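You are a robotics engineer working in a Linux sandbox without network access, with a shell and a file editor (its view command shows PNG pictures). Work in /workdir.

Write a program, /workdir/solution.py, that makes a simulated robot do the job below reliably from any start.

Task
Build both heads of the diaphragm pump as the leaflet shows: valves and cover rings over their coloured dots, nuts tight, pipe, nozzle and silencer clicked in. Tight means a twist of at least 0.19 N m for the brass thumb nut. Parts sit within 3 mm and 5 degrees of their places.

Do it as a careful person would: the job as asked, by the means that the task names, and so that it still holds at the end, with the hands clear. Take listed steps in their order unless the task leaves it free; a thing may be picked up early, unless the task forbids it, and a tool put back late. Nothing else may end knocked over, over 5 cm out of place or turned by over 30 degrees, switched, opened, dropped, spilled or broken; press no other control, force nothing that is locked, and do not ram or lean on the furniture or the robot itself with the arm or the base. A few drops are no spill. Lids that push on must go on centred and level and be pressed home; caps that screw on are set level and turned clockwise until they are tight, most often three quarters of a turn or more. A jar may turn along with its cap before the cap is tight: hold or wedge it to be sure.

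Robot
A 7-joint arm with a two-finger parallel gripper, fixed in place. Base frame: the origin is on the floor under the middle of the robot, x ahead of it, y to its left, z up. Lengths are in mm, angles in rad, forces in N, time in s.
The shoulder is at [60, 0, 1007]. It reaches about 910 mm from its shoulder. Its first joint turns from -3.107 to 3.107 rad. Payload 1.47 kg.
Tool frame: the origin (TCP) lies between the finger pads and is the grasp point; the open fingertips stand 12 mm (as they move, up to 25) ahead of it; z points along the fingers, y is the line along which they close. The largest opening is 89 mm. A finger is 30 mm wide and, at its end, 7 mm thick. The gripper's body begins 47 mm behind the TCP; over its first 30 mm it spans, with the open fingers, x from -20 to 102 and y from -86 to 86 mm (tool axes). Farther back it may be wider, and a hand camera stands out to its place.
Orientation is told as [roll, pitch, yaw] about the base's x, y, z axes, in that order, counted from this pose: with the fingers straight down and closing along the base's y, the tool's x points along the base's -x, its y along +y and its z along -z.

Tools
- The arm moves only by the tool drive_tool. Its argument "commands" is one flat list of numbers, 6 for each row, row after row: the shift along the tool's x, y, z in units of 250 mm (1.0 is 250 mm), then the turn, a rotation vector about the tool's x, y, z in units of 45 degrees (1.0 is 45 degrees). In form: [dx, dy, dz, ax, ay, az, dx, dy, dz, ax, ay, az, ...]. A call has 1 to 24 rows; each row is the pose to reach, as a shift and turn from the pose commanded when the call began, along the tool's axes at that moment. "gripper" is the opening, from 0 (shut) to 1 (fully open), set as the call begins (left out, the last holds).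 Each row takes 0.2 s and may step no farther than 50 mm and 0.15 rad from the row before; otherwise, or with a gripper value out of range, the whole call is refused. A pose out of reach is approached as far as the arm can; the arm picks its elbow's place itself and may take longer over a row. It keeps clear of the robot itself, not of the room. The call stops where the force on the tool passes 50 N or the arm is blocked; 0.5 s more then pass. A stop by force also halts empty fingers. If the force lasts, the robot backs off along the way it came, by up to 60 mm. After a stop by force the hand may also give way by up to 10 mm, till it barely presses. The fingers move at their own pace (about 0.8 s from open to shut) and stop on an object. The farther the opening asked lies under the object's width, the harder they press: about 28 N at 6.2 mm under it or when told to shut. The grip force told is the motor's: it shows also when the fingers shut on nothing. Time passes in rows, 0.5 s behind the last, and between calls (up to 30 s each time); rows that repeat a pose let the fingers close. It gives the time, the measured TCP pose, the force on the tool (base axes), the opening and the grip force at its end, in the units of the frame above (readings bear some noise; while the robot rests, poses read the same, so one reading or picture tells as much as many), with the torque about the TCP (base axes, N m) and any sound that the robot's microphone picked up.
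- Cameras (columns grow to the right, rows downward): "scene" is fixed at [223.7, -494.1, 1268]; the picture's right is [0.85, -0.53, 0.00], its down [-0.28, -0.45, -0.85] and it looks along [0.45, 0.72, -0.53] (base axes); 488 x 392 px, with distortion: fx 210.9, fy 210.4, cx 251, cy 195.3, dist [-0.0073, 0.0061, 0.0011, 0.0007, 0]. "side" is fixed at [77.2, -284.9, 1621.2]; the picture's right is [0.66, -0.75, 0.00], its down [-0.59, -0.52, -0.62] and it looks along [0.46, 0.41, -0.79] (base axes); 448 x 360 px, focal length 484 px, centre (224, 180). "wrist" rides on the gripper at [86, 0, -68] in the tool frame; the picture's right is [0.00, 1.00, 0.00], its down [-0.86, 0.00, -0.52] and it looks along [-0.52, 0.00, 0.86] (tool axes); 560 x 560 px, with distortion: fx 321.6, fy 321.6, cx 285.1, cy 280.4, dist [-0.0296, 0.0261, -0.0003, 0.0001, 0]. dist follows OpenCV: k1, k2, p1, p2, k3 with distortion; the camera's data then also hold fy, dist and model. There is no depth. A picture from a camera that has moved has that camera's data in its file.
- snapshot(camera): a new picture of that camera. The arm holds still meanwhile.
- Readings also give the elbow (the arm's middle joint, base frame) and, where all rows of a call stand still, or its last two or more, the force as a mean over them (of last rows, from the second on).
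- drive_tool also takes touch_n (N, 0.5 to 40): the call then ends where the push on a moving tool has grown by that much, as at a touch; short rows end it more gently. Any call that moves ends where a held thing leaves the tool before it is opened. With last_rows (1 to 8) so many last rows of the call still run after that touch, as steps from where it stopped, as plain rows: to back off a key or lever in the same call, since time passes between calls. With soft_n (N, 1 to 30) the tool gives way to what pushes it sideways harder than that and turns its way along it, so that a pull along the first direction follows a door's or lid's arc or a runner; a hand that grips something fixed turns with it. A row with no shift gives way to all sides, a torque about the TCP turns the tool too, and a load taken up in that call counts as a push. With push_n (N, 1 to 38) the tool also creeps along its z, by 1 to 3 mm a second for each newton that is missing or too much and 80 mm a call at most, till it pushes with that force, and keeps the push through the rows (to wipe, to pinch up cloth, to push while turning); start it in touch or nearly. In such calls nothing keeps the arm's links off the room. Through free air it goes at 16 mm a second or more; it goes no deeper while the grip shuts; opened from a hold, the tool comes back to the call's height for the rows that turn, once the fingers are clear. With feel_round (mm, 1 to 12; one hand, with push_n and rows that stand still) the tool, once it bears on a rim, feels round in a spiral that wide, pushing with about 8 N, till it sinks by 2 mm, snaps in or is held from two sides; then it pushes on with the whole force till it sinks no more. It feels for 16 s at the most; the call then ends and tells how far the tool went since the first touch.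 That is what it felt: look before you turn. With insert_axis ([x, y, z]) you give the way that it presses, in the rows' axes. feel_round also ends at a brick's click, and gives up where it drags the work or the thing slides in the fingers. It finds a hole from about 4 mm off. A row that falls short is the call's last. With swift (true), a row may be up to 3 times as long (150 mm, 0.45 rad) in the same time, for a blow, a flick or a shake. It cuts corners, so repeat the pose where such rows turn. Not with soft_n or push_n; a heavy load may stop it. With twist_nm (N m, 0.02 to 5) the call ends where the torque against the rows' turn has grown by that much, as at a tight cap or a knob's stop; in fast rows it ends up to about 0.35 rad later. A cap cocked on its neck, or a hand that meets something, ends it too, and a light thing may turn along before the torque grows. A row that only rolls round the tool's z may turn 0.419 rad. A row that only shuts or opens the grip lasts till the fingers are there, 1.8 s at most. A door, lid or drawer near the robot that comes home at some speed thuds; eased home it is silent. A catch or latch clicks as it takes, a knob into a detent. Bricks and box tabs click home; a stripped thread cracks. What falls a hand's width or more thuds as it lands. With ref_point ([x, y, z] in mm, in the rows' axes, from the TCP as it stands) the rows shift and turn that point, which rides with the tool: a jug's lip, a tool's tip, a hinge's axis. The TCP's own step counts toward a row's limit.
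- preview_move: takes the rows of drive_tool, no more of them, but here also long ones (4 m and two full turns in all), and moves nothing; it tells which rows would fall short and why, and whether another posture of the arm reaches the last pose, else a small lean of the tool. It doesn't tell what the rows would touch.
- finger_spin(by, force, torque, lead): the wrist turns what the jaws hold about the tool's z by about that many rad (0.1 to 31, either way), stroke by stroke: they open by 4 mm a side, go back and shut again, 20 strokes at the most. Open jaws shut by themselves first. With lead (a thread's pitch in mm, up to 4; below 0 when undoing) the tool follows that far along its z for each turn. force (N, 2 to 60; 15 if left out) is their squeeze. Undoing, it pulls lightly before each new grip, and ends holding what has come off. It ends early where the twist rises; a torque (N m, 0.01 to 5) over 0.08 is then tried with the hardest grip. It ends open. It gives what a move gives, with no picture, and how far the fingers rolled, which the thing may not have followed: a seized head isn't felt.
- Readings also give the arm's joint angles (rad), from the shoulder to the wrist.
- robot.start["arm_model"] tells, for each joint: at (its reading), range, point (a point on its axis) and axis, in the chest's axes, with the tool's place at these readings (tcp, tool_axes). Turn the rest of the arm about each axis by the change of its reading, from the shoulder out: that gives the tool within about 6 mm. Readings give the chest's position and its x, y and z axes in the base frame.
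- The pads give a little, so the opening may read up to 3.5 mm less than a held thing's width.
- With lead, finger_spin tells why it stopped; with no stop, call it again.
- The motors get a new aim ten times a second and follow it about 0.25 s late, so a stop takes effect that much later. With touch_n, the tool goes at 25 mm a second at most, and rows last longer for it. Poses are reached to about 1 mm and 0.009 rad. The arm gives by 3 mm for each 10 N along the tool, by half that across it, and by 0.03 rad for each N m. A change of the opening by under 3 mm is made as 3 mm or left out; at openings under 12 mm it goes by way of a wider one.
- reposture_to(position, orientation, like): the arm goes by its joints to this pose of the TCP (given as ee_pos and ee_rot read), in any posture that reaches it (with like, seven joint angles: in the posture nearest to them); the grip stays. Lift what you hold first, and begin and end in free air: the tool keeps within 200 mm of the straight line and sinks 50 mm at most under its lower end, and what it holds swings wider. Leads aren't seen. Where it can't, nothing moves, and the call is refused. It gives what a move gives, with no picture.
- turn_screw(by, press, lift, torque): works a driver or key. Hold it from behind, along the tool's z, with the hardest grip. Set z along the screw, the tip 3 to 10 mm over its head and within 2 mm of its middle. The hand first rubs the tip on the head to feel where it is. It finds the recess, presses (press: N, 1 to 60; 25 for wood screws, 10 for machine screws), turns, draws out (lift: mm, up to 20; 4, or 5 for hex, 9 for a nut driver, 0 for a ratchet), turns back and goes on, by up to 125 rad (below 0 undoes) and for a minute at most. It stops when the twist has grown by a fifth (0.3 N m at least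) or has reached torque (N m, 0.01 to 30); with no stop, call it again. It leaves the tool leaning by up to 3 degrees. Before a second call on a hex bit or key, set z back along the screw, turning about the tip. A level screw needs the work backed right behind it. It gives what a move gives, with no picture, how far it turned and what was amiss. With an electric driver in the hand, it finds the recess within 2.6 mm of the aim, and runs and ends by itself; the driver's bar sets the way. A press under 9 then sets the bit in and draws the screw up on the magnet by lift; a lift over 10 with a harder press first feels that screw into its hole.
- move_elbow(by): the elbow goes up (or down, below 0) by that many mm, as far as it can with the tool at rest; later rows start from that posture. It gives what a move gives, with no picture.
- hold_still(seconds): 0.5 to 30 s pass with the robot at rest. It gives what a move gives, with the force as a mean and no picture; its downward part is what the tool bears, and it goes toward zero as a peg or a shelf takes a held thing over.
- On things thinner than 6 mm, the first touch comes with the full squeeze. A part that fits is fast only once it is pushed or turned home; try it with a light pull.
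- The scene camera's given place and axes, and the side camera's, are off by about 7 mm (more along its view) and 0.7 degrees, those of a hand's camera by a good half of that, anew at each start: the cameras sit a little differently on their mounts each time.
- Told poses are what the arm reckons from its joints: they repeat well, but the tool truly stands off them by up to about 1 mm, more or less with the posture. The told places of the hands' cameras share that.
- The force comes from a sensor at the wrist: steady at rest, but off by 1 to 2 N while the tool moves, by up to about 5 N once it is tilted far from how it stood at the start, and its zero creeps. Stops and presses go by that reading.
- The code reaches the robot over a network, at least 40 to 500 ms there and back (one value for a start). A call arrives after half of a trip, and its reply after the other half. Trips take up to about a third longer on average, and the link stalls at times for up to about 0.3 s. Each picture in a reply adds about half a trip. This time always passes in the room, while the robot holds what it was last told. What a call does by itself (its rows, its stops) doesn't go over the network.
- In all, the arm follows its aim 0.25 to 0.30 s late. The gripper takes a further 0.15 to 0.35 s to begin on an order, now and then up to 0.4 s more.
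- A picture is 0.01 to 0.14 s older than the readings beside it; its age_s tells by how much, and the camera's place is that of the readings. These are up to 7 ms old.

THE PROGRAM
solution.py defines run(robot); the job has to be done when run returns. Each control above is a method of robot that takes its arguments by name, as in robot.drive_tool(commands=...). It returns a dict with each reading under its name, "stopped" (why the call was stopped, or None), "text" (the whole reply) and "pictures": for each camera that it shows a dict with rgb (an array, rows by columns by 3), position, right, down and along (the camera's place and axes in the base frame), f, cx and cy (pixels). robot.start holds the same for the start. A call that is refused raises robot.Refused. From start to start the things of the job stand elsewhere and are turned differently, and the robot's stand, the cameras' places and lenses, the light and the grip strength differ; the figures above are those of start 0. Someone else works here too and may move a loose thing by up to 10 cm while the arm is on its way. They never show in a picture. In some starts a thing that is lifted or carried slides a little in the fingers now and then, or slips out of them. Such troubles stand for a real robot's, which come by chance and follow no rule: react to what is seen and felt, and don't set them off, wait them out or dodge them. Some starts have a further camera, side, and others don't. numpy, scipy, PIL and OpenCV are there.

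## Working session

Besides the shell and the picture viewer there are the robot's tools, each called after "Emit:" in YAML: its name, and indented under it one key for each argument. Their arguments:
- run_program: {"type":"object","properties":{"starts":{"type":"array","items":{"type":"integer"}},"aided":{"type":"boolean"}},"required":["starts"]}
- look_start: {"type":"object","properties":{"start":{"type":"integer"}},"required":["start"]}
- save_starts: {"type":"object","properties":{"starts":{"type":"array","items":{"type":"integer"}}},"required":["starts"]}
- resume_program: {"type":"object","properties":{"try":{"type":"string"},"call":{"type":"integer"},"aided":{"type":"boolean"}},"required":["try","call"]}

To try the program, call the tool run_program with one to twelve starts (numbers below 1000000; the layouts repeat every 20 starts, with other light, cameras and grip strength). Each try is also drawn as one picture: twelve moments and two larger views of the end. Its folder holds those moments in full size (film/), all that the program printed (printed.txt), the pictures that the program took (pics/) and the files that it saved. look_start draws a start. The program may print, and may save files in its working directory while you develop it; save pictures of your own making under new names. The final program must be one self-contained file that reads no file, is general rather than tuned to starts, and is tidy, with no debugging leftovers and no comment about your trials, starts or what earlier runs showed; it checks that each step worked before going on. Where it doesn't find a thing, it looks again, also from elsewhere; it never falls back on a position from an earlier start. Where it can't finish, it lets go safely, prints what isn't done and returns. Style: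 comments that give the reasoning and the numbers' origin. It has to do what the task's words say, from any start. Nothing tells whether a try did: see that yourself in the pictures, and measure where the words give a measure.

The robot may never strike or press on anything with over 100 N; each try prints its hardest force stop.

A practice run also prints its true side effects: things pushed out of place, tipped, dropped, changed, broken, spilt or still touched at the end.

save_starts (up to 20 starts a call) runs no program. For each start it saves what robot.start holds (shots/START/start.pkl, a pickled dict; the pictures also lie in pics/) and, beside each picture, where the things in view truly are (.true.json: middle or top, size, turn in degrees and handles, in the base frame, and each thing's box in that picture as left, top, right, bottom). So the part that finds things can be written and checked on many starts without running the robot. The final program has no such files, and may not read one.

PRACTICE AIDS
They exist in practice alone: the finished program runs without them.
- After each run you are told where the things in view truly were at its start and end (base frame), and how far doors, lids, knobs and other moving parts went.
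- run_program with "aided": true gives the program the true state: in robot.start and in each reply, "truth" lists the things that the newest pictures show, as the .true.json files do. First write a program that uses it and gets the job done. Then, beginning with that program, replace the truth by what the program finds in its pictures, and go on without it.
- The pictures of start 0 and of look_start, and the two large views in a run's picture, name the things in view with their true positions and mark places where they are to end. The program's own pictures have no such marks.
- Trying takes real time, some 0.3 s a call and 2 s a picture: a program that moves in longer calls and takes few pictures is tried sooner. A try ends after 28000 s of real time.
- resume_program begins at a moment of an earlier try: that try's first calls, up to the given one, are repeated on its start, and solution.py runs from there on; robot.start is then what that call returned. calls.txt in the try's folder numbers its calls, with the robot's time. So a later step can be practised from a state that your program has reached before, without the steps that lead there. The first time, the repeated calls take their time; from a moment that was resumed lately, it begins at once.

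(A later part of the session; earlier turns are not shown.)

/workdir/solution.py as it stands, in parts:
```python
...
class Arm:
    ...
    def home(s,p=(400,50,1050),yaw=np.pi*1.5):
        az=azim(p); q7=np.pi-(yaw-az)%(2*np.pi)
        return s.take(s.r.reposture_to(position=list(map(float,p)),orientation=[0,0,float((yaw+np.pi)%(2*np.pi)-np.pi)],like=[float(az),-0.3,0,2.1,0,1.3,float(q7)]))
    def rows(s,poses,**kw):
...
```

View /workdir/tmp/a.png

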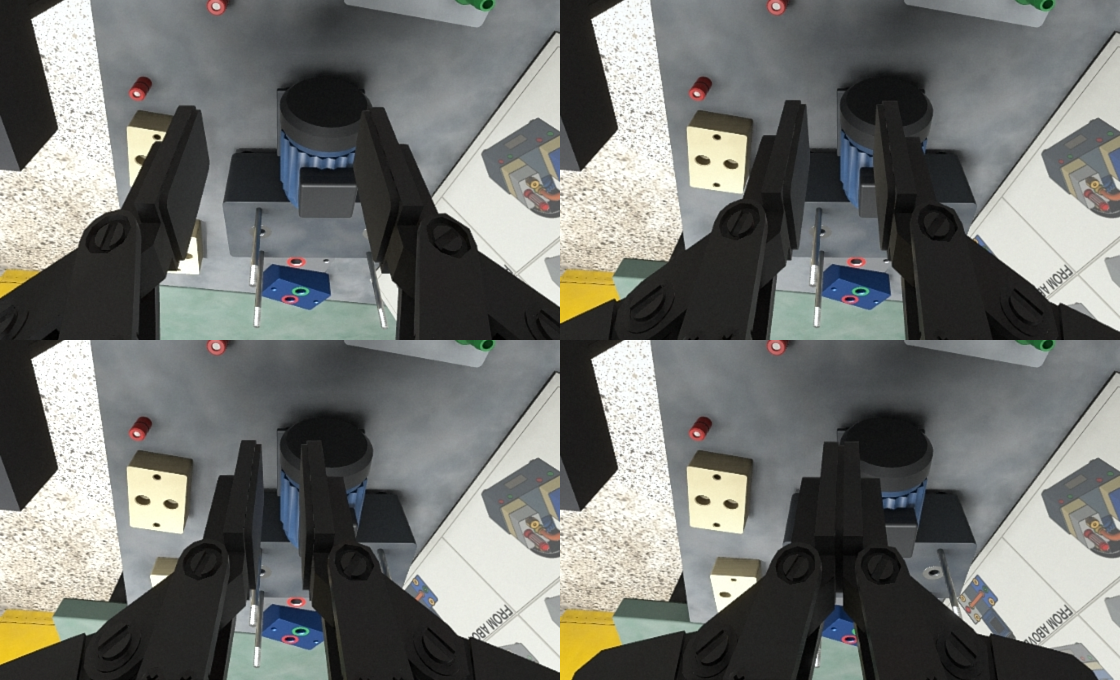

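```bash
cd /workdir; mkdir -p src; cat > src/10_geometry.py <<'EOF'
import cv2
import numpy as np
from scipy.spatial.transform import Rotation

PI = np.pi


# ---------------------------------------------------------------------------
# Poses (4 x 4 matrices; mm and rad)
# ---------------------------------------------------------------------------

def pose_of(position, rotation):
    pose = np.eye(4)
    pose[:3, :3], pose[:3, 3] = rotation, position
    return pose


def frame(x=0.0, y=0.0, z=0.0, yaw=0.0):
    """An upright frame."""
    return pose_of((x, y, z), Rotation.from_euler("z", yaw).as_matrix())


def twist(step):
    """A shift and a rotation vector, six numbers, as a pose."""
    return pose_of(step[:3], Rotation.from_rotvec(step[3:]).as_matrix())


def inverse(pose):
    return pose_of(-pose[:3, :3].T @ pose[:3, 3], pose[:3, :3].T)


def apply(pose, points):
    return np.asarray(points, float) @ pose[:3, :3].T + pose[:3, 3]


def raised(pose, height):
    return frame(z=height) @ pose


def yaw_of(pose):
    return np.arctan2(pose[1, 0], pose[0, 0])


def lean_of(pose):
    """The angle between a frame's z and the vertical."""
    return np.arccos(np.clip(pose[2, 2], -1, 1))


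def apart(a, b):
    """The level distance between two poses."""
    return np.linalg.norm(a[:2, 3] - b[:2, 3])


def wrap(angle):
    return (angle + PI) % (2 * PI) - PI


def unit(vectors):
    return vectors / np.maximum(np.linalg.norm(vectors, axis=-1, keepdims=True), 1e-9)


# ---------------------------------------------------------------------------
# Shapes: edges to match with a picture, and solids that hide or obstruct
# ---------------------------------------------------------------------------
# An edge is (points, tangents, radius). With a radius it is one side of a
# tube's outline, which moves round the tube with the viewpoint.

def ring(x, y, z, radius, start=0.0, end=2 * PI):
    count = max(6, int((8 + 1.6 * radius) * (end - start) / PI))
    angle = start + (np.arange(count) + 0.5) * (end - start) / count
    c, s = np.cos(angle), np.sin(angle)
    return [(np.c_[x + radius * c, y + radius * s, np.full(count, z)],
             np.c_[-s, c, 0 * c], np.zeros(count))]


def line(a, b, radius=0.0, spacing=2.5):
    a, b = np.array(a, float), np.array(b, float)
    count = max(3, int(np.linalg.norm(b - a) / spacing))
    share = (np.arange(count)[:, None] + 0.5) / count
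    return [(a + (b - a) * share, np.tile(unit(b - a), (count, 1)), np.full(count, radius))]


def tube(a, b, radius, spacing=1.5):
    return line(a, b, radius, spacing) + line(b, a, radius, spacing)


def rectangle(half_x, half_y, z, corner):
    """The four straight sides of a rectangle with rounded corners."""
    x, y = half_x - corner, half_y - corner
    return [edge for s in (-1, 1)
            for edge in line((-x, s * half_y, z), (x, s * half_y, z))
            + line((s * half_x, -y, z), (s * half_x, y, z))]


def box(low, high):
    return [(False, np.array(low, float), np.array(high, float))]


def post(x, y, bottom, top, radius):
    return [(True, np.array([x - radius, y - radius, bottom], float),
             np.array([x + radius, y + radius, top], float))]


class Shape:
    def __init__(self, edges, solids):
        self.points, self.tangents, self.radii = (
            np.concatenate([edge[i] for edge in edges or ring(0, 0, 0, 0)]) for i in range(3))
        self.solids = solids

    def outline(self, eye):
        """The edge points as seen from eye (in the shape's own frame)."""
        toward = eye - self.points
        toward -= self.tangents * np.sum(toward * self.tangents, axis=1, keepdims=True)
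        sine = self.radii[:, None] / np.linalg.norm(toward, axis=1, keepdims=True)
        toward = unit(toward)
        across = np.cross(self.tangents, toward) * np.sqrt(np.maximum(1 - sine ** 2, 0))
        return self.points + self.radii[:, None] * (toward * sine + across)

    def hides(self, points, eye, grow):
        """Whether the sight lines from points to eye cross a solid, grown by some mm."""
        ray = eye - points
        ray = np.where(np.abs(ray) < 1e-9, 1e-9, ray)
        hidden = np.zeros(len(points), bool)
        for is_round, low, high in self.solids:
            first, second = (low - grow - points) / ray, (high + grow - points) / ray
            enter = np.minimum(first, second).max(axis=1)
            leave = np.maximum(first, second).min(axis=1)
            if is_round:
                offset = points[:, :2] - (low + high)[:2] / 2
                radius = (high[0] - low[0]) / 2 + grow
                a, b = np.sum(ray[:, :2] ** 2, axis=1), np.sum(offset * ray[:, :2], axis=1)
                root = np.sqrt(np.maximum(b * b - a * (np.sum(offset ** 2, axis=1) - radius ** 2), 0))
                enter, leave = np.maximum(enter, (-b - root) / a), np.minimum(leave, (root - b) / a)
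            hidden |= np.minimum(leave, 1) > np.maximum(enter, 0)
        return hidden

    def distance(self, points):
        """How far each point (in the shape's own frame) is from the solids; below 0 inside."""
        nearest = np.full(len(points), np.inf)
        for is_round, low, high in self.solids:
            offset, half = np.abs(points - (low + high) / 2), (high - low) / 2
            out = offset - half
            if is_round:
                out = np.c_[np.hypot(offset[:, 0], offset[:, 1]) - half[0], out[:, 2]]
            nearest = np.minimum(nearest, np.linalg.norm(np.maximum(out, 0), axis=1)
                                 + np.minimum(out.max(axis=1), 0))
        return nearest
EOF
cat > src/20_kit.py <<'EOF'


# ---------------------------------------------------------------------------
# The kit. Sizes were measured by fitting these shapes to close pictures.
# ---------------------------------------------------------------------------

BENCH_Z = 720.0                 # first guess; the calibration measures it
DECK = 66.2                     # the crankcase's top face over the bench
STUD_TOP = 128.0
HEAD_X, STUD_Y, PORT_X = 55.0, 35.5, 14.0
BLOCK_H, COVER_H = 24.0, 28.0
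TRAY_H = 17.0
SIDES = (-1, 1)

# The crankcase's frame: origin on the bench under the middle of the deck,
# x to the right as one faces the name plate, y toward the motor.
CASE = Shape(
    rectangle(88, 46, DECK, 9)
    + [edge for s in SIDES for radius in (5, 11) for edge in ring(s * HEAD_X, 0, DECK, radius)]
    + [edge for s in SIDES for t in SIDES
       for edge in tube((s * HEAD_X, t * STUD_Y, DECK + 4), (s * HEAD_X, t * STUD_Y, STUD_TOP - 2), 2.8, 3)],
    box((-88, -46, 0), (88, 46, DECK)) + box((-37, 46, 0), (37, 146, 78))
    + box((-22, 66, 70), (22, 116, 97))
    + [solid for s in SIDES for t in SIDES for solid in post(s * HEAD_X, t * STUD_Y, DECK, STUD_TOP, 2.8)])

TRAY = Shape(rectangle(90, 56, TRAY_H, 6), box((-90, -56, 0), (90, 56, TRAY_H)))


def head_plate(height, port_radii):
    return Shape(
        rectangle(28, 44, height, 4)
        + [edge for s in SIDES for edge in ring(0, s * STUD_Y, height, 3.5)]
        + [edge for s in SIDES for radius in port_radii for edge in ring(s * PORT_X, 0, height, radius)],
        box((-28, -44, 0), (28, 44, height)))


# Each part's origin is the middle of the face that it rests on when fitted;
# stems and spigots reach below it.
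BLOCK = head_plate(BLOCK_H, [7.3])
COVER = head_plate(COVER_H, [7.4, 12])       # the red ring is on +x
VALVE = Shape(ring(0, 0, 19.5, 6.9) + ring(0, 0, 0.5, 7) + tube((0, 0, 2), (0, 0, 18), 7),
              post(0, 0, 0, 19.5, 7))
NUT = Shape(ring(0, 0, 14.9, 12) + ring(0, 0, 14.9, 3.3), post(0, 0, 0, 14.9, 12))
DIAPHRAGM = Shape(ring(0, 0, 2, 23.1) + ring(0, 0, 10.5, 13.1),
                  post(0, 0, 0, 2, 23) + post(0, 0, 2, 10.5, 13))
PIPE = Shape(
    tube((-26, 0, 33), (26, 0, 33), 5.9)
    + [edge for s in SIDES for edge in ring(s * 41, 0, 5, 10) + tube((s * 41, 0, 8), (s * 41, 0, 19), 5.9)],
    box((-44, -4.2, 28.8), (44, 4.2, 37.2))
    + [solid for s in SIDES for solid in post(s * 41, 0, 0, 5, 10) + post(s * 41, 0, 5, 33, 5.9)])
NOZZLE = Shape(ring(0, 0, 8.3, 10) + ring(0, 0, 33.5, 3.1), post(0, 0, 0, 8.3, 10) + post(0, 0, 8, 33.5, 5.5))
SILENCER = Shape(ring(0, 0, 42.5, 10.6) + tube((0, 0, 12), (0, 0, 39), 10.8), post(0, 0, 0, 42.5, 10.8))
EOF
cat > src/30_vision.py <<'EOF'


# ---------------------------------------------------------------------------
# Fitting shapes to pictures
# ---------------------------------------------------------------------------

# The wrist camera's told place and axes in the tool frame, from comparing
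# told camera poses with told tool poses.
MOUNT = pose_of((86.55, 0.0, -67.5), np.array(
    [[0, 1, 0], [-0.85568, 0, -0.5175], [-0.5175, 0, 0.85568]]).T)


class View:
    """A wrist picture, with the tool's pose and the hand's opening at that moment."""

    def __init__(self, picture, gap, correction):
        self.rgb = picture["rgb"].astype(np.float32)
        # The square root evens out edges in shadow and edges in light.
        self.tones = 20 * np.sqrt(self.rgb + 8)
        axes = np.column_stack([picture["right"], picture["down"], picture["along"]])
        self.told = pose_of(picture["position"], Rotation.from_matrix(axes).as_matrix())
        self.tool = self.told @ inverse(MOUNT)
        self.camera = self.told @ correction
        self.gap = gap
        self.focal = np.array([picture["f"], picture.get("fy", picture["f"])])
        self.centre = np.array([picture["cx"], picture["cy"]]) - 0.5
        self.lens = np.array(picture.get("dist", np.zeros(5)), float)

    @property
    def eye(self):
        return self.camera[:3, 3]

    def project(self, points):
        local = (points - self.eye) @ self.camera[:3, :3]
        depth = np.maximum(local[..., 2], 1e-3)
        x, y = np.clip(local[..., 0] / depth, -2, 2), np.clip(local[..., 1] / depth, -2, 2)
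        k1, k2, p1, p2, k3 = self.lens
        r2 = x * x + y * y
        radial = 1 + r2 * (k1 + r2 * (k2 + r2 * k3))
        return self.centre + self.focal * np.stack(
            [x * radial + 2 * p1 * x * y + p2 * (r2 + 2 * x * x),
             y * radial + 2 * p2 * x * y + p1 * (r2 + 2 * y * y)], axis=-1)

    def on_plane(self, pixels, z):
        """Where the rays through these pixels meet the level plane at z."""
        normal = (np.array(pixels, float).reshape(-1, 1, 2) - self.centre) / self.focal
        flat = cv2.undistortPoints(normal, np.eye(3), self.lens).reshape(-1, 2)
        rays = np.c_[flat, np.ones(len(flat))] @ self.camera[:3, :3].T
        return self.eye + rays * ((z - self.eye[2]) / np.minimum(rays[:, 2], -1e-3))[:, None]

    def shows(self, points, others=()):
        """Whether points are in the frame and hidden neither by the hand nor by others."""
        pixels = self.project(points)
        seen = np.all((pixels > 5) & (pixels < np.array(self.rgb.shape[1::-1]) - 6), axis=1)
        for shape, pose in [(hand_shape(self.gap), self.tool), *others]:
            back = inverse(pose)
            seen &= ~shape.hides(apply(back, points), apply(back, self.eye), 0.8)
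        return seen

    def edges_of(self, shape, pose, others=()):
        """The shape's visible edge points, their pixels and the edges' normals in the picture."""
        eye = apply(inverse(pose), self.eye)
        local = shape.outline(eye)
        points = apply(pose, local)
        seen = ~shape.hides(local, eye, -0.4) & self.shows(points, others)
        points, tangents = points[seen], shape.tangents[seen] @ pose[:3, :3].T
        pixels = self.project(points)
        along = unit(self.project(points + 0.2 * tangents) - pixels)
        return points, pixels, along[:, ::-1] * [1, -1]

    def find_edges(self, pixels, normals, reach):
        """Along each normal: the offset (px) and the strength of the likeliest edge."""
        steps = np.arange(-reach - 1.5, reach + 1.51, 0.5)
        spots = pixels[:, None] + steps[:, None] * normals[:, None]
        along = (normals[:, ::-1] * [1, -1])[:, None]
        profile = sum(sample(self.tones, spots + side * along) for side in (-1, 0, 1)) / 3
        slope = np.sqrt(np.mean((profile[:, 2:] - profile[:, :-2]) ** 2, axis=2))
        middle, steps = slope[:, 1:-1], steps[2:-2]
        is_peak = (middle >= slope[:, :-2]) & (middle > slope[:, 2:])
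        merit = is_peak * np.sqrt(middle) * np.exp(-0.5 * (steps / (0.8 * reach)) ** 2)
        rows, best = np.arange(len(pixels)), merit.argmax(axis=1)
        before, peak, after = (slope[rows, best + i] for i in range(3))
        fine = 0.25 * (before - after) / np.minimum(before - 2 * peak + after, -1e-6)
        return steps[best] + np.clip(fine, -0.5, 0.5), np.where(merit[rows, best] > 0, peak, 0)

    def matches(self, shape, pose, others, reach):
        """Points, their misses (px), their weights and the misses' slope by position."""
        points, pixels, normals = self.edges_of(shape, pose, others)
        if len(points) == 0:
            return points, np.zeros(0), np.zeros(0), points
        miss, strength = self.find_edges(pixels, normals, reach)
        slope = np.column_stack([np.sum((self.project(points + 0.01 * axis) - pixels) * normals, axis=1)
                                 for axis in np.eye(3)]) / 0.01
        # The cameras' grain makes slopes of up to about 3.
        return points, miss, np.clip((strength - 3) / 5, 0, 1), slope


def sample(image, pixels, method=cv2.INTER_CUBIC):
    pixels = pixels.astype(np.float32)
    return cv2.remap(image, pixels[..., 0], pixels[..., 1], method, borderMode=cv2.BORDER_REPLICATE)


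def motion_slope(points, slope, pivot):
    """The misses' slope by a shift and turn along the axes of the frame pivot."""
    axes = pivot[:3, :3]
    return np.c_[slope @ axes, np.cross(points - pivot[:3, 3], slope) @ axes]


def solve_robustly(slopes, misses, weights, scale, stiffness, pull):
    """The step that best explains the misses; those beyond scale (px) fade out (Cauchy)."""
    step = np.zeros(slopes.shape[1])
    for round_ in range(6):
        fade = weights / (1 + ((misses - slopes @ step) / (scale * (3 if round_ == 0 else 1))) ** 2)
        normal = slopes.T @ (slopes * fade[:, None]) + np.diag(stiffness)
        step = np.linalg.solve(normal, slopes.T @ (fade * misses) - stiffness * pull)
    return step, normal


class Fit:
    """A shape's pose, refined from a guess on the edges in one picture.

    spread is how far the guess may be off (three shifts, three turns) along
    the axes of pivot, a frame given in the shape's own. share is the part of
    the visible edge that lies on an edge of the picture in the end.
    """

    def __init__(self, view, shape, guess, spread, others=(), pivot=np.eye(4), reaches=(5, 3, 2, 1.5)):
        stiffness = 1 / np.maximum(spread, 1e-5) ** 2
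        self.pose, self.step = guess, np.zeros(6)
        for reach in reaches:
            points, miss, weight, slope = view.matches(shape, self.pose, others, reach)
            step, normal = solve_robustly(motion_slope(points, slope, self.pose @ pivot), miss, weight,
                                          max(0.5, reach / 3), stiffness, self.step)
            self.step += step
            self.pose = guess @ pivot @ twist(self.step) @ inverse(pivot)
        _, miss, weight, _ = view.matches(shape, self.pose, others, 2)
        self.count = len(miss)
        self.share = np.sum(weight * (np.abs(miss) < 0.9)) / max(self.count, 12)
        self.doubt = np.sqrt(np.diag(np.linalg.inv(normal)))


def calibrate(views, pose, correction):
    """The camera's correction and the crankcase's pose that suit all the views at once."""
    # Expected errors: the mount 4 mm and 0.4 degrees; the crankcase stands
    # level; each told pose is good to 0.15 mm.
    spread = np.r_[4, 4, 4, 0.008, 0.008, 0.008, 20, 20, 20, 0.002, 0.002, 0.2, np.full(3 * len(views), 0.15)]
    total = np.zeros(len(spread))
    for reach in (7, 5, 4, 3, 2, 2, 1.5):
        slopes, misses, weights = [], [], []
        for i, view in enumerate(views):
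            view.camera = frame(*total[12 + 3 * i:15 + 3 * i]) @ view.told @ correction @ twist(total[:6])
            points, miss, weight, slope = view.matches(CASE, pose @ twist(total[6:12]), (), reach)
            block = np.zeros((len(miss), len(spread)))
            block[:, :6] = -motion_slope(points, slope, view.camera)
            block[:, 6:12] = motion_slope(points, slope, pose @ twist(total[6:12]))
            block[:, 12 + 3 * i:15 + 3 * i] = -slope
            slopes.append(block), misses.append(miss), weights.append(weight)
        miss, weight = np.concatenate(misses), np.concatenate(weights)
        total += solve_robustly(np.vstack(slopes), miss, weight, max(0.5, reach / 3), spread ** -2, total)[0]
    share = np.mean(weight * (np.abs(miss) < 0.9))
    return correction @ twist(total[:6]), pose @ twist(total[6:12]), share
EOF
cat > src/40_arm.py <<'EOF'


# ---------------------------------------------------------------------------
# The arm
# ---------------------------------------------------------------------------

FULL_GAP = 89.0
FINGERS_DOWN = np.diag([-1.0, 1.0, -1.0])
SHOULDER = np.array([60.0, 0.0, 1007.0])


class Trouble(Exception):
    """A step did not go as it should."""


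def tip_reach(gap):
    """How far the fingertips stand ahead of the TCP.

    The fingers swing on 55 mm links: 12 mm when open, 25 mm at the most.
    """
    return np.sqrt(55 ** 2 - (gap / 2 - 9) ** 2) - 30


def hand_shape(gap):
    """The hand in the tool frame, after the data sheet and the wrist camera's view of the fingers."""
    tip, pad = tip_reach(gap), gap / 2
    solids = box((-20, -pad - 45, -77), (20, pad + 45, -47)) + box((20, -22, -110), (104, 22, -47))[:0]
    for above, below, thick, wide in ((19, 0, 7, 15), (42, 19, 14, 16), (54, 42, 24, 20), (72, 54, 45, 20)):
        solids += box((-wide, pad, tip - above), (wide, pad + thick, tip - below))
        solids += box((-wide, -pad - thick, tip - above), (wide, -pad, tip - below))
    return Shape([], solids)


def tool_pose(position, yaw, pitch=0.0):
    """The fingers point down; the camera looks toward yaw, and straight down at a pitch of 0.54."""
    return pose_of(position, Rotation.from_euler("ZY", [yaw, pitch]).as_matrix() @ FINGERS_DOWN)


def tool_angles(pose):
    """Yaw, pitch and roll."""
    return Rotation.from_matrix(pose[:3, :3] @ FINGERS_DOWN).as_euler("ZYX")


def bearing(position):
    return np.arctan2(position[1] - SHOULDER[1], position[0] - SHOULDER[0])


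def wrist_angle(pose):
    """The last joint's angle for this pose with the elbow up; its stops are at 3.05."""
    return wrap(bearing(pose[:3, 3]) + PI - tool_angles(pose)[0])


class Arm:
    """Moves by absolute poses. Rows count from the measured pose, so errors don't add up."""

    def __init__(self, robot):
        self.robot = robot
        self.correction = np.eye(4)
        # The tool's reading stands a steady millimetre or so off the pose that
        # the pictures tell; every picture adds to the mean of that offset.
        self.offsets = []
        self.note(robot.start)

    def note(self, reply):
        self.reply = reply
        self.gap = reply["finger_gap"]
        self.force = np.array(reply["contact_force"], float)
        offset = np.mean(self.offsets[-12:], axis=0) if self.offsets else np.zeros(6)
        turn = Rotation.from_rotvec(offset[3:]) * Rotation.from_euler("xyz", reply["ee_rot"])
        self.pose = pose_of(np.array(reply["ee_pos"]) + offset[:3], turn.as_matrix() @ FINGERS_DOWN)
        return reply

    @property
    def position(self):
        return self.pose[:3, 3]

    def look(self):
        picture = self.robot.snapshot(camera="wrist")["pictures"]["wrist"]
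        view = View(picture, self.gap, self.correction)
        read = Rotation.from_euler("xyz", self.reply["ee_rot"]).as_matrix() @ FINGERS_DOWN
        self.offsets.append(np.r_[view.tool[:3, 3] - self.reply["ee_pos"],
                                  Rotation.from_matrix(view.tool[:3, :3] @ read.T).as_rotvec()])
        self.pose = view.tool
        return view

    def drive(self, poses, **options):
        """One call through these poses. Returns why it stopped early, or None."""
        back = inverse(self.pose)
        rows = [np.r_[step[:3, 3] / 250, Rotation.from_matrix(step[:3, :3]).as_rotvec() / (PI / 4)]
                for step in (back @ pose for pose in poses)]
        reply = self.note(self.robot.drive_tool(commands=np.ravel(rows).tolist(), **options))
        log("   drive", len(rows), options, self.position, self.force, self.gap, extra(reply))  #DEV
        if "out of reach" in reply["text"]:
            raise Trouble("a pose was out of reach")
        return reply["stopped"]

    def path_to(self, goal, step):
        """Poses on a straight line to goal; the hand turns the way that the last joint allows."""
        start, end = tool_angles(self.pose), tool_angles(goal)
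        turn = wrap(end[0] - start[0])
        wrist = self.reply["joint angles"][6] + wrap(bearing(goal[:3, 3]) - bearing(self.position)) - turn
        if abs(wrist) > PI and abs(turn) > 0.2:
            turn += 2 * PI * np.sign(wrist)
        change = np.r_[turn, (end - start)[1:]]
        shift = goal[:3, 3] - self.position
        count = int(np.ceil(max(np.linalg.norm(shift) / step, np.linalg.norm(change) / 0.13, 1)))
        return [pose_of(self.position + shift * share,
                        Rotation.from_euler("ZYX", start + change * share).as_matrix() @ FINGERS_DOWN)
                for share in np.arange(1, count + 1) / count]

    def move(self, goal, step=40.0, **options):
        """Goes to goal, step mm a row. Returns why it stopped early, or None."""
        while True:
            path = self.path_to(goal, step)
            # The last pose is repeated, so that the lagging arm has arrived when it is read.
            stopped = self.drive(path + path[-1:] if len(path) < 24 else path[:22], **options)
            if stopped or len(path) < 24:
                return stopped

    def set_gap(self, gap):
        self.drive([self.pose], gripper=float(np.clip(gap / FULL_GAP, 0, 1)))

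    def take_posture(self, pose):
        """Goes to pose with the elbow up, where the last joint turns freely either way."""
        like = [bearing(pose[:3, 3]), -0.3, 0.0, 2.1, 0.0, 1.3, wrist_angle(pose)]
        self.note(self.robot.reposture_to(position=pose[:3, 3].tolist(),
                                          orientation=tool_angles(pose)[::-1].tolist(),
                                          like=[float(angle) for angle in like]))
EOF
cat > dev/devhead.py <<'EOF'
import pickle as _pk, numpy as _np, cv2 as _cv2, time as _time
_np.set_printoptions(precision=2,suppress=True,linewidth=250)
_LOG=open('log.txt','w'); _REC=[]; _N=[0]; _PICS=[0]
def log(*a):
    print(f'[{len(_REC)}]',*[round(float(x),3) if isinstance(x,(float,_np.floating)) else x for x in a],file=_LOG,flush=True)
def extra(reply):
    std=('clock','ee_pos','ee_rot','contact_force','ft_torque','finger_gap','grasp_force','joint angles','elbow','chest','joints allow','truth')
    return ' | '.join(l for l in reply['text'].split('\n') if not l.startswith(std))
class Recorder:
    def __init__(s,robot):
        s._r=robot; s.start=robot.start; s.Refused=robot.Refused; s._f=open('rec.pkl','wb'); s._save('start',{},robot.start)
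    def _save(s,n,kw,o):
        q=dict(o); q['pictures']={c:{**p,'rgb':_cv2.imencode('.png',p['rgb'])[1]} for c,p in o['pictures'].items() if c=='wrist'}
        _pk.dump((n,kw,q),s._f); s._f.flush()
    def __getattr__(s,n):
        def f(**kw):
            o=getattr(s._r,n)(**kw); _REC.append(n); s._save(n,kw,o); return o
        return f
def overlay(view,items,name,size=280):
    im=_cv2.resize(view.rgb.astype('uint8')[:,:,::-1],None,fx=2,fy=2,interpolation=_cv2.INTER_CUBIC)
    for shape,pose,others in items:
        for u in view.edges_of(shape,pose,others)[1]: _cv2.circle(im,tuple(int(a) for a in (u+.5)*2),1,(255,0,255),-1)
    _cv2.imwrite(f'o{len(_REC):04d}_{name}.jpg',im,[_cv2.IMWRITE_JPEG_QUALITY,88])
EOF
cat > dev/build.sh <<'EOF'
#!/bin/bash
# usage: build.sh [extra.py]   (dev build)   |  build.sh final
cd /workdir
if [ "$1" = final ]; then cat src/*.py | grep -v '#DEV$' > solution.py
else cat dev/devhead.py src/*.py $1 > solution.py; fi
python3 -c "import ast;ast.parse(open('solution.py').read())"
EOF
chmod +x dev/build.sh
cat > dev/t1.py <<'EOF'

def run(robot):
    robot=Recorder(robot); a=Arm(robot)
    a.take_posture(tool_pose((400,50,1050),-PI/2))
    case=frame(470,-107,720,np.radians(10)); views=[]
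    for yaw,pitch,d in ((-1.6,.54,260),(3.14,0,230),(1.5,0.5,230),(0.7,-.1,240),(-1.3,-.1,230)):
        T=tool_pose((0,0,0),yaw,pitch); c=T@MOUNT; T[:3,3]=apply(case,(0,0,80))-c[:3,2]*d-c[:3,3]
        a.move(T); views.append(a.look())
    a.correction,case,sh=calibrate(views,case,np.eye(4)); log('cal',a.correction[:3,3],Rotation.from_matrix(a.correction[:3,:3]).as_rotvec()*1000,case[:3,3],np.degrees(yaw_of(case)),sh)
    _pk.dump((a.correction,case),open('cal.pkl','wb'))
    Z=case[2,3]; case=frame(*case[:3,3],yaw_of(case)); tray=frame(501.1,195.9,Z,-PI/2)
    placed=[(CASE,case)]
    def travel(T):
        a.move(pose_of((*a.position[:2],max(a.position[2],Z+215)),a.pose[:3,:3])); a.move(pose_of((*T[:2,3],Z+215),T[:3,:3])); a.move(T)
    def pick(name,shape,pose,yaw,width,tipz,top,opening):
        a.set_gap(opening)
        travel(tool_pose(pose[:3,3]+[0,0,top+25+tip_reach(width)],yaw))
        v=a.look(); f=Fit(v,shape,pose,[3,3,.01,0,0,.05 if shape in(BLOCK,COVER,PIPE) else 0]); log(name,'seen',f.step,f.share,f.count,f.doubt); overlay(v,[(shape,f.pose,())],name+'_seen'); pose=f.pose
        G=tool_pose(pose[:3,3]+[0,0,tipz+tip_reach(width)],yaw+f.step[5]); a.move(raised(G,3)); a.move(G); a.set_gap(0); log(a.reply['grasp_force'])
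        held=inverse(a.pose)@pose; held[1,3]=0
        a.move(raised(a.pose,18),step=3); return held
    def place(name,shape,held,seat,yaw,entry,target,width):
        T=tool_pose((0,0,0),yaw); T[:3,3]=seat[:3,3]-T[:3,:3]@held[:3,3]
        travel(raised(T,entry+15)); v=a.look()
        pv=pose_of((0,0,0),held[:3,:3].T)
        f=Fit(v,shape,v.tool@held,[1,1,1,.01,.03,.02 if shape in(BLOCK,COVER,PIPE) else 0],pivot=pv); log(name,'held',f.step*[1,1,1,57,57,57],f.share,f.count,f.doubt)
        f0=Fit(v,shape,v.tool@held,[1,1,.03,.003,.003,.02 if shape in(BLOCK,COVER,PIPE) else 0],pivot=pv); log(name,'held0',f0.step*[1,1,1,57,57,57],f0.share)
        oth=[p for i,p in enumerate(placed) if i!=target]+[(shape,f.pose)]
        g=Fit(v,*placed[target],[2,2,0,0,0,.02],oth); log(name,'target',g.step*[1,1,1,57,57,57],g.share,g.count,g.doubt)
        overlay(v,[(shape,f0.pose,()),(placed[target][0],g.pose,oth)],name+'_aim')
        seat=g.pose@inverse(placed[target][1])@seat; held=inverse(v.tool)@f0.pose
        T[:3,3]=seat[:3,3]-T[:3,:3]@held[:3,3]
        a.move(raised(T,entry+2)); log('miss',(a.pose@held)[:3,3]-seat[:3,3])
        st=a.move(raised(T,entry-5),step=.7,touch_n=5); log('in',(a.pose@held)[:3,3]-seat[:3,3])
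        if st:
            a.drive([a.pose]*3,push_n=10,feel_round=3); log('felt',(a.pose@held)[:3,3]-seat[:3,3])
        if entry>20: a.move(raised(T,6),step=4,touch_n=10)
        st=a.move(raised(T,-14 if shape is VALVE else -4),step=1,touch_n=8); log('down',(a.pose@held)[:3,3]-seat[:3,3])
        seat=frame(*(a.pose@held)[:3,3],yaw_of(seat)) if shape is VALVE else seat
        a.set_gap(width+9); a.move(raised(a.pose,45)); v=a.look(); f=Fit(v,shape,seat,[1,1,1,0,0,0],placed); log(name,'after',f.step,f.share); overlay(v,[(shape,f.pose,placed)],name+'_after')
        placed.append((shape,seat))
    cy=yaw_of(case)
    for s,x in((-1,-62),(1,2)):
        h=pick('dia',DIAPHRAGM,tray@frame(x,28,TRAY_H),PI,26,4,11,38)
        place('dia',DIAPHRAGM,h,case@frame(s*HEAD_X,0,DECK),cy+PI/2+.3,12,0,26)
    for s,p in((-1,frame(324.2,-259,Z,np.radians(4.8))),(1,frame(304.9,-87.1,Z,np.radians(-1.9)))):
        h=pick('block',BLOCK,p,yaw_of(p)+PI/2,56,6,24,70)
        place('block',BLOCK,h,case@frame(s*HEAD_X,0,DECK),cy+PI/2,STUD_TOP-DECK,0,56)
    for s,t,p in((-1,-1,(405.9,187.4)),(-1,1,(351.9,87.7)),(1,-1,(338.5,189)),(1,1,(288,-7))):
        h=pick('valve',VALVE,frame(*p,Z),-1.2 if p[1]>0 else 1.57,14,13,20,26)
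        place('valve',VALVE,h,case@frame(s*HEAD_X+t*PORT_X,0,DECK+BLOCK_H),cy+PI,0,3 if s<0 else 4,14)
EOF
dev/build.sh dev/t1.py
```

```text
(no output)
```

Emit:
run_program:
  starts: [1]
  aided: true

```text
start 1: the program ran to its end; ended at 312 s after 172 calls; force stops 1, the hardest at 50 N; side effects: none; picture: runs/007_start1/film.png
truly, at the start (base frame, mm): pump crankcase middle [461.0, -58.0, 784.0], turned 10.0 degrees; black diaphragm middle [528.0, 257.0, 736.0], turned -90.0 degrees; cream valve block middle [323.0, -260.0, 732.0], turned 5.0 degrees; green check valve middle [405.0, 187.0, 730.0], turned -120.0 degrees; red check valve middle [351.0, 87.0, 730.0], turned -10.0 degrees; blue head cover middle [492.0, -326.0, 734.0], turned -111.0 degrees; black diaphragm middle [528.0, 193.0, 736.0], turned -90.0 degrees; cream valve block middle [304.0, -88.0, 732.0], turned 178.0 degrees; green check valve middle [337.0, 188.0, 730.0], turned 90.0 degrees; red check valve middle [287.0, -8.0, 730.0], turned -11.0 degrees; silver head cover middle [477.0, -224.0, 734.0], turned -97.0 degrees; brass thumb nut middle [654.0, 244.0, 727.0], turned 161.0 degrees; brass thumb nut middle [608.0, 150.0, 727.0], turned -106.0 degrees; brass thumb nut middle [401.0, 251.0, 727.0], turned -159.0 degrees; brass thumb nut middle [297.0, 168.0, 727.0], turned -117.0 degrees; copper bridge pipe middle [473.0, 174.0, 751.0], turned -90.0 degrees
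truly, at the end (base frame, mm): pump crankcase middle [461.0, -58.0, 784.0], turned 10.0 degrees; black diaphragm middle [416.0, -117.0, 785.0], turned -153.0 degrees; cream valve block middle [416.0, -117.0, 798.0], turned 10.0 degrees; green check valve middle [403.0, -119.0, 811.0], turned 139.0 degrees; red check valve middle [431.0, -114.0, 811.0], turned -112.0 degrees; blue head cover middle [492.0, -326.0, 734.0], turned -111.0 degrees; black diaphragm middle [524.0, -98.0, 785.0], turned -153.0 degrees; cream valve block middle [524.0, -98.0, 798.0], turned -171.0 degrees; green check valve middle [510.0, -100.0, 811.0], turned -11.0 degrees; red check valve middle [538.0, -96.0, 811.0], turned 89.0 degrees; silver head cover middle [477.0, -224.0, 734.0], turned -97.0 degrees; brass thumb nut middle [654.0, 244.0, 727.0], turned 161.0 degrees; brass thumb nut middle [608.0, 150.0, 727.0], turned -106.0 degrees; brass thumb nut middle [401.0, 251.0, 727.0], turned -159.0 degrees; brass thumb nut middle [297.0, 168.0, 727.0], turned -117.0 degrees; copper bridge pipe middle [473.0, 174.0, 751.0], turned -90.0 degrees
```

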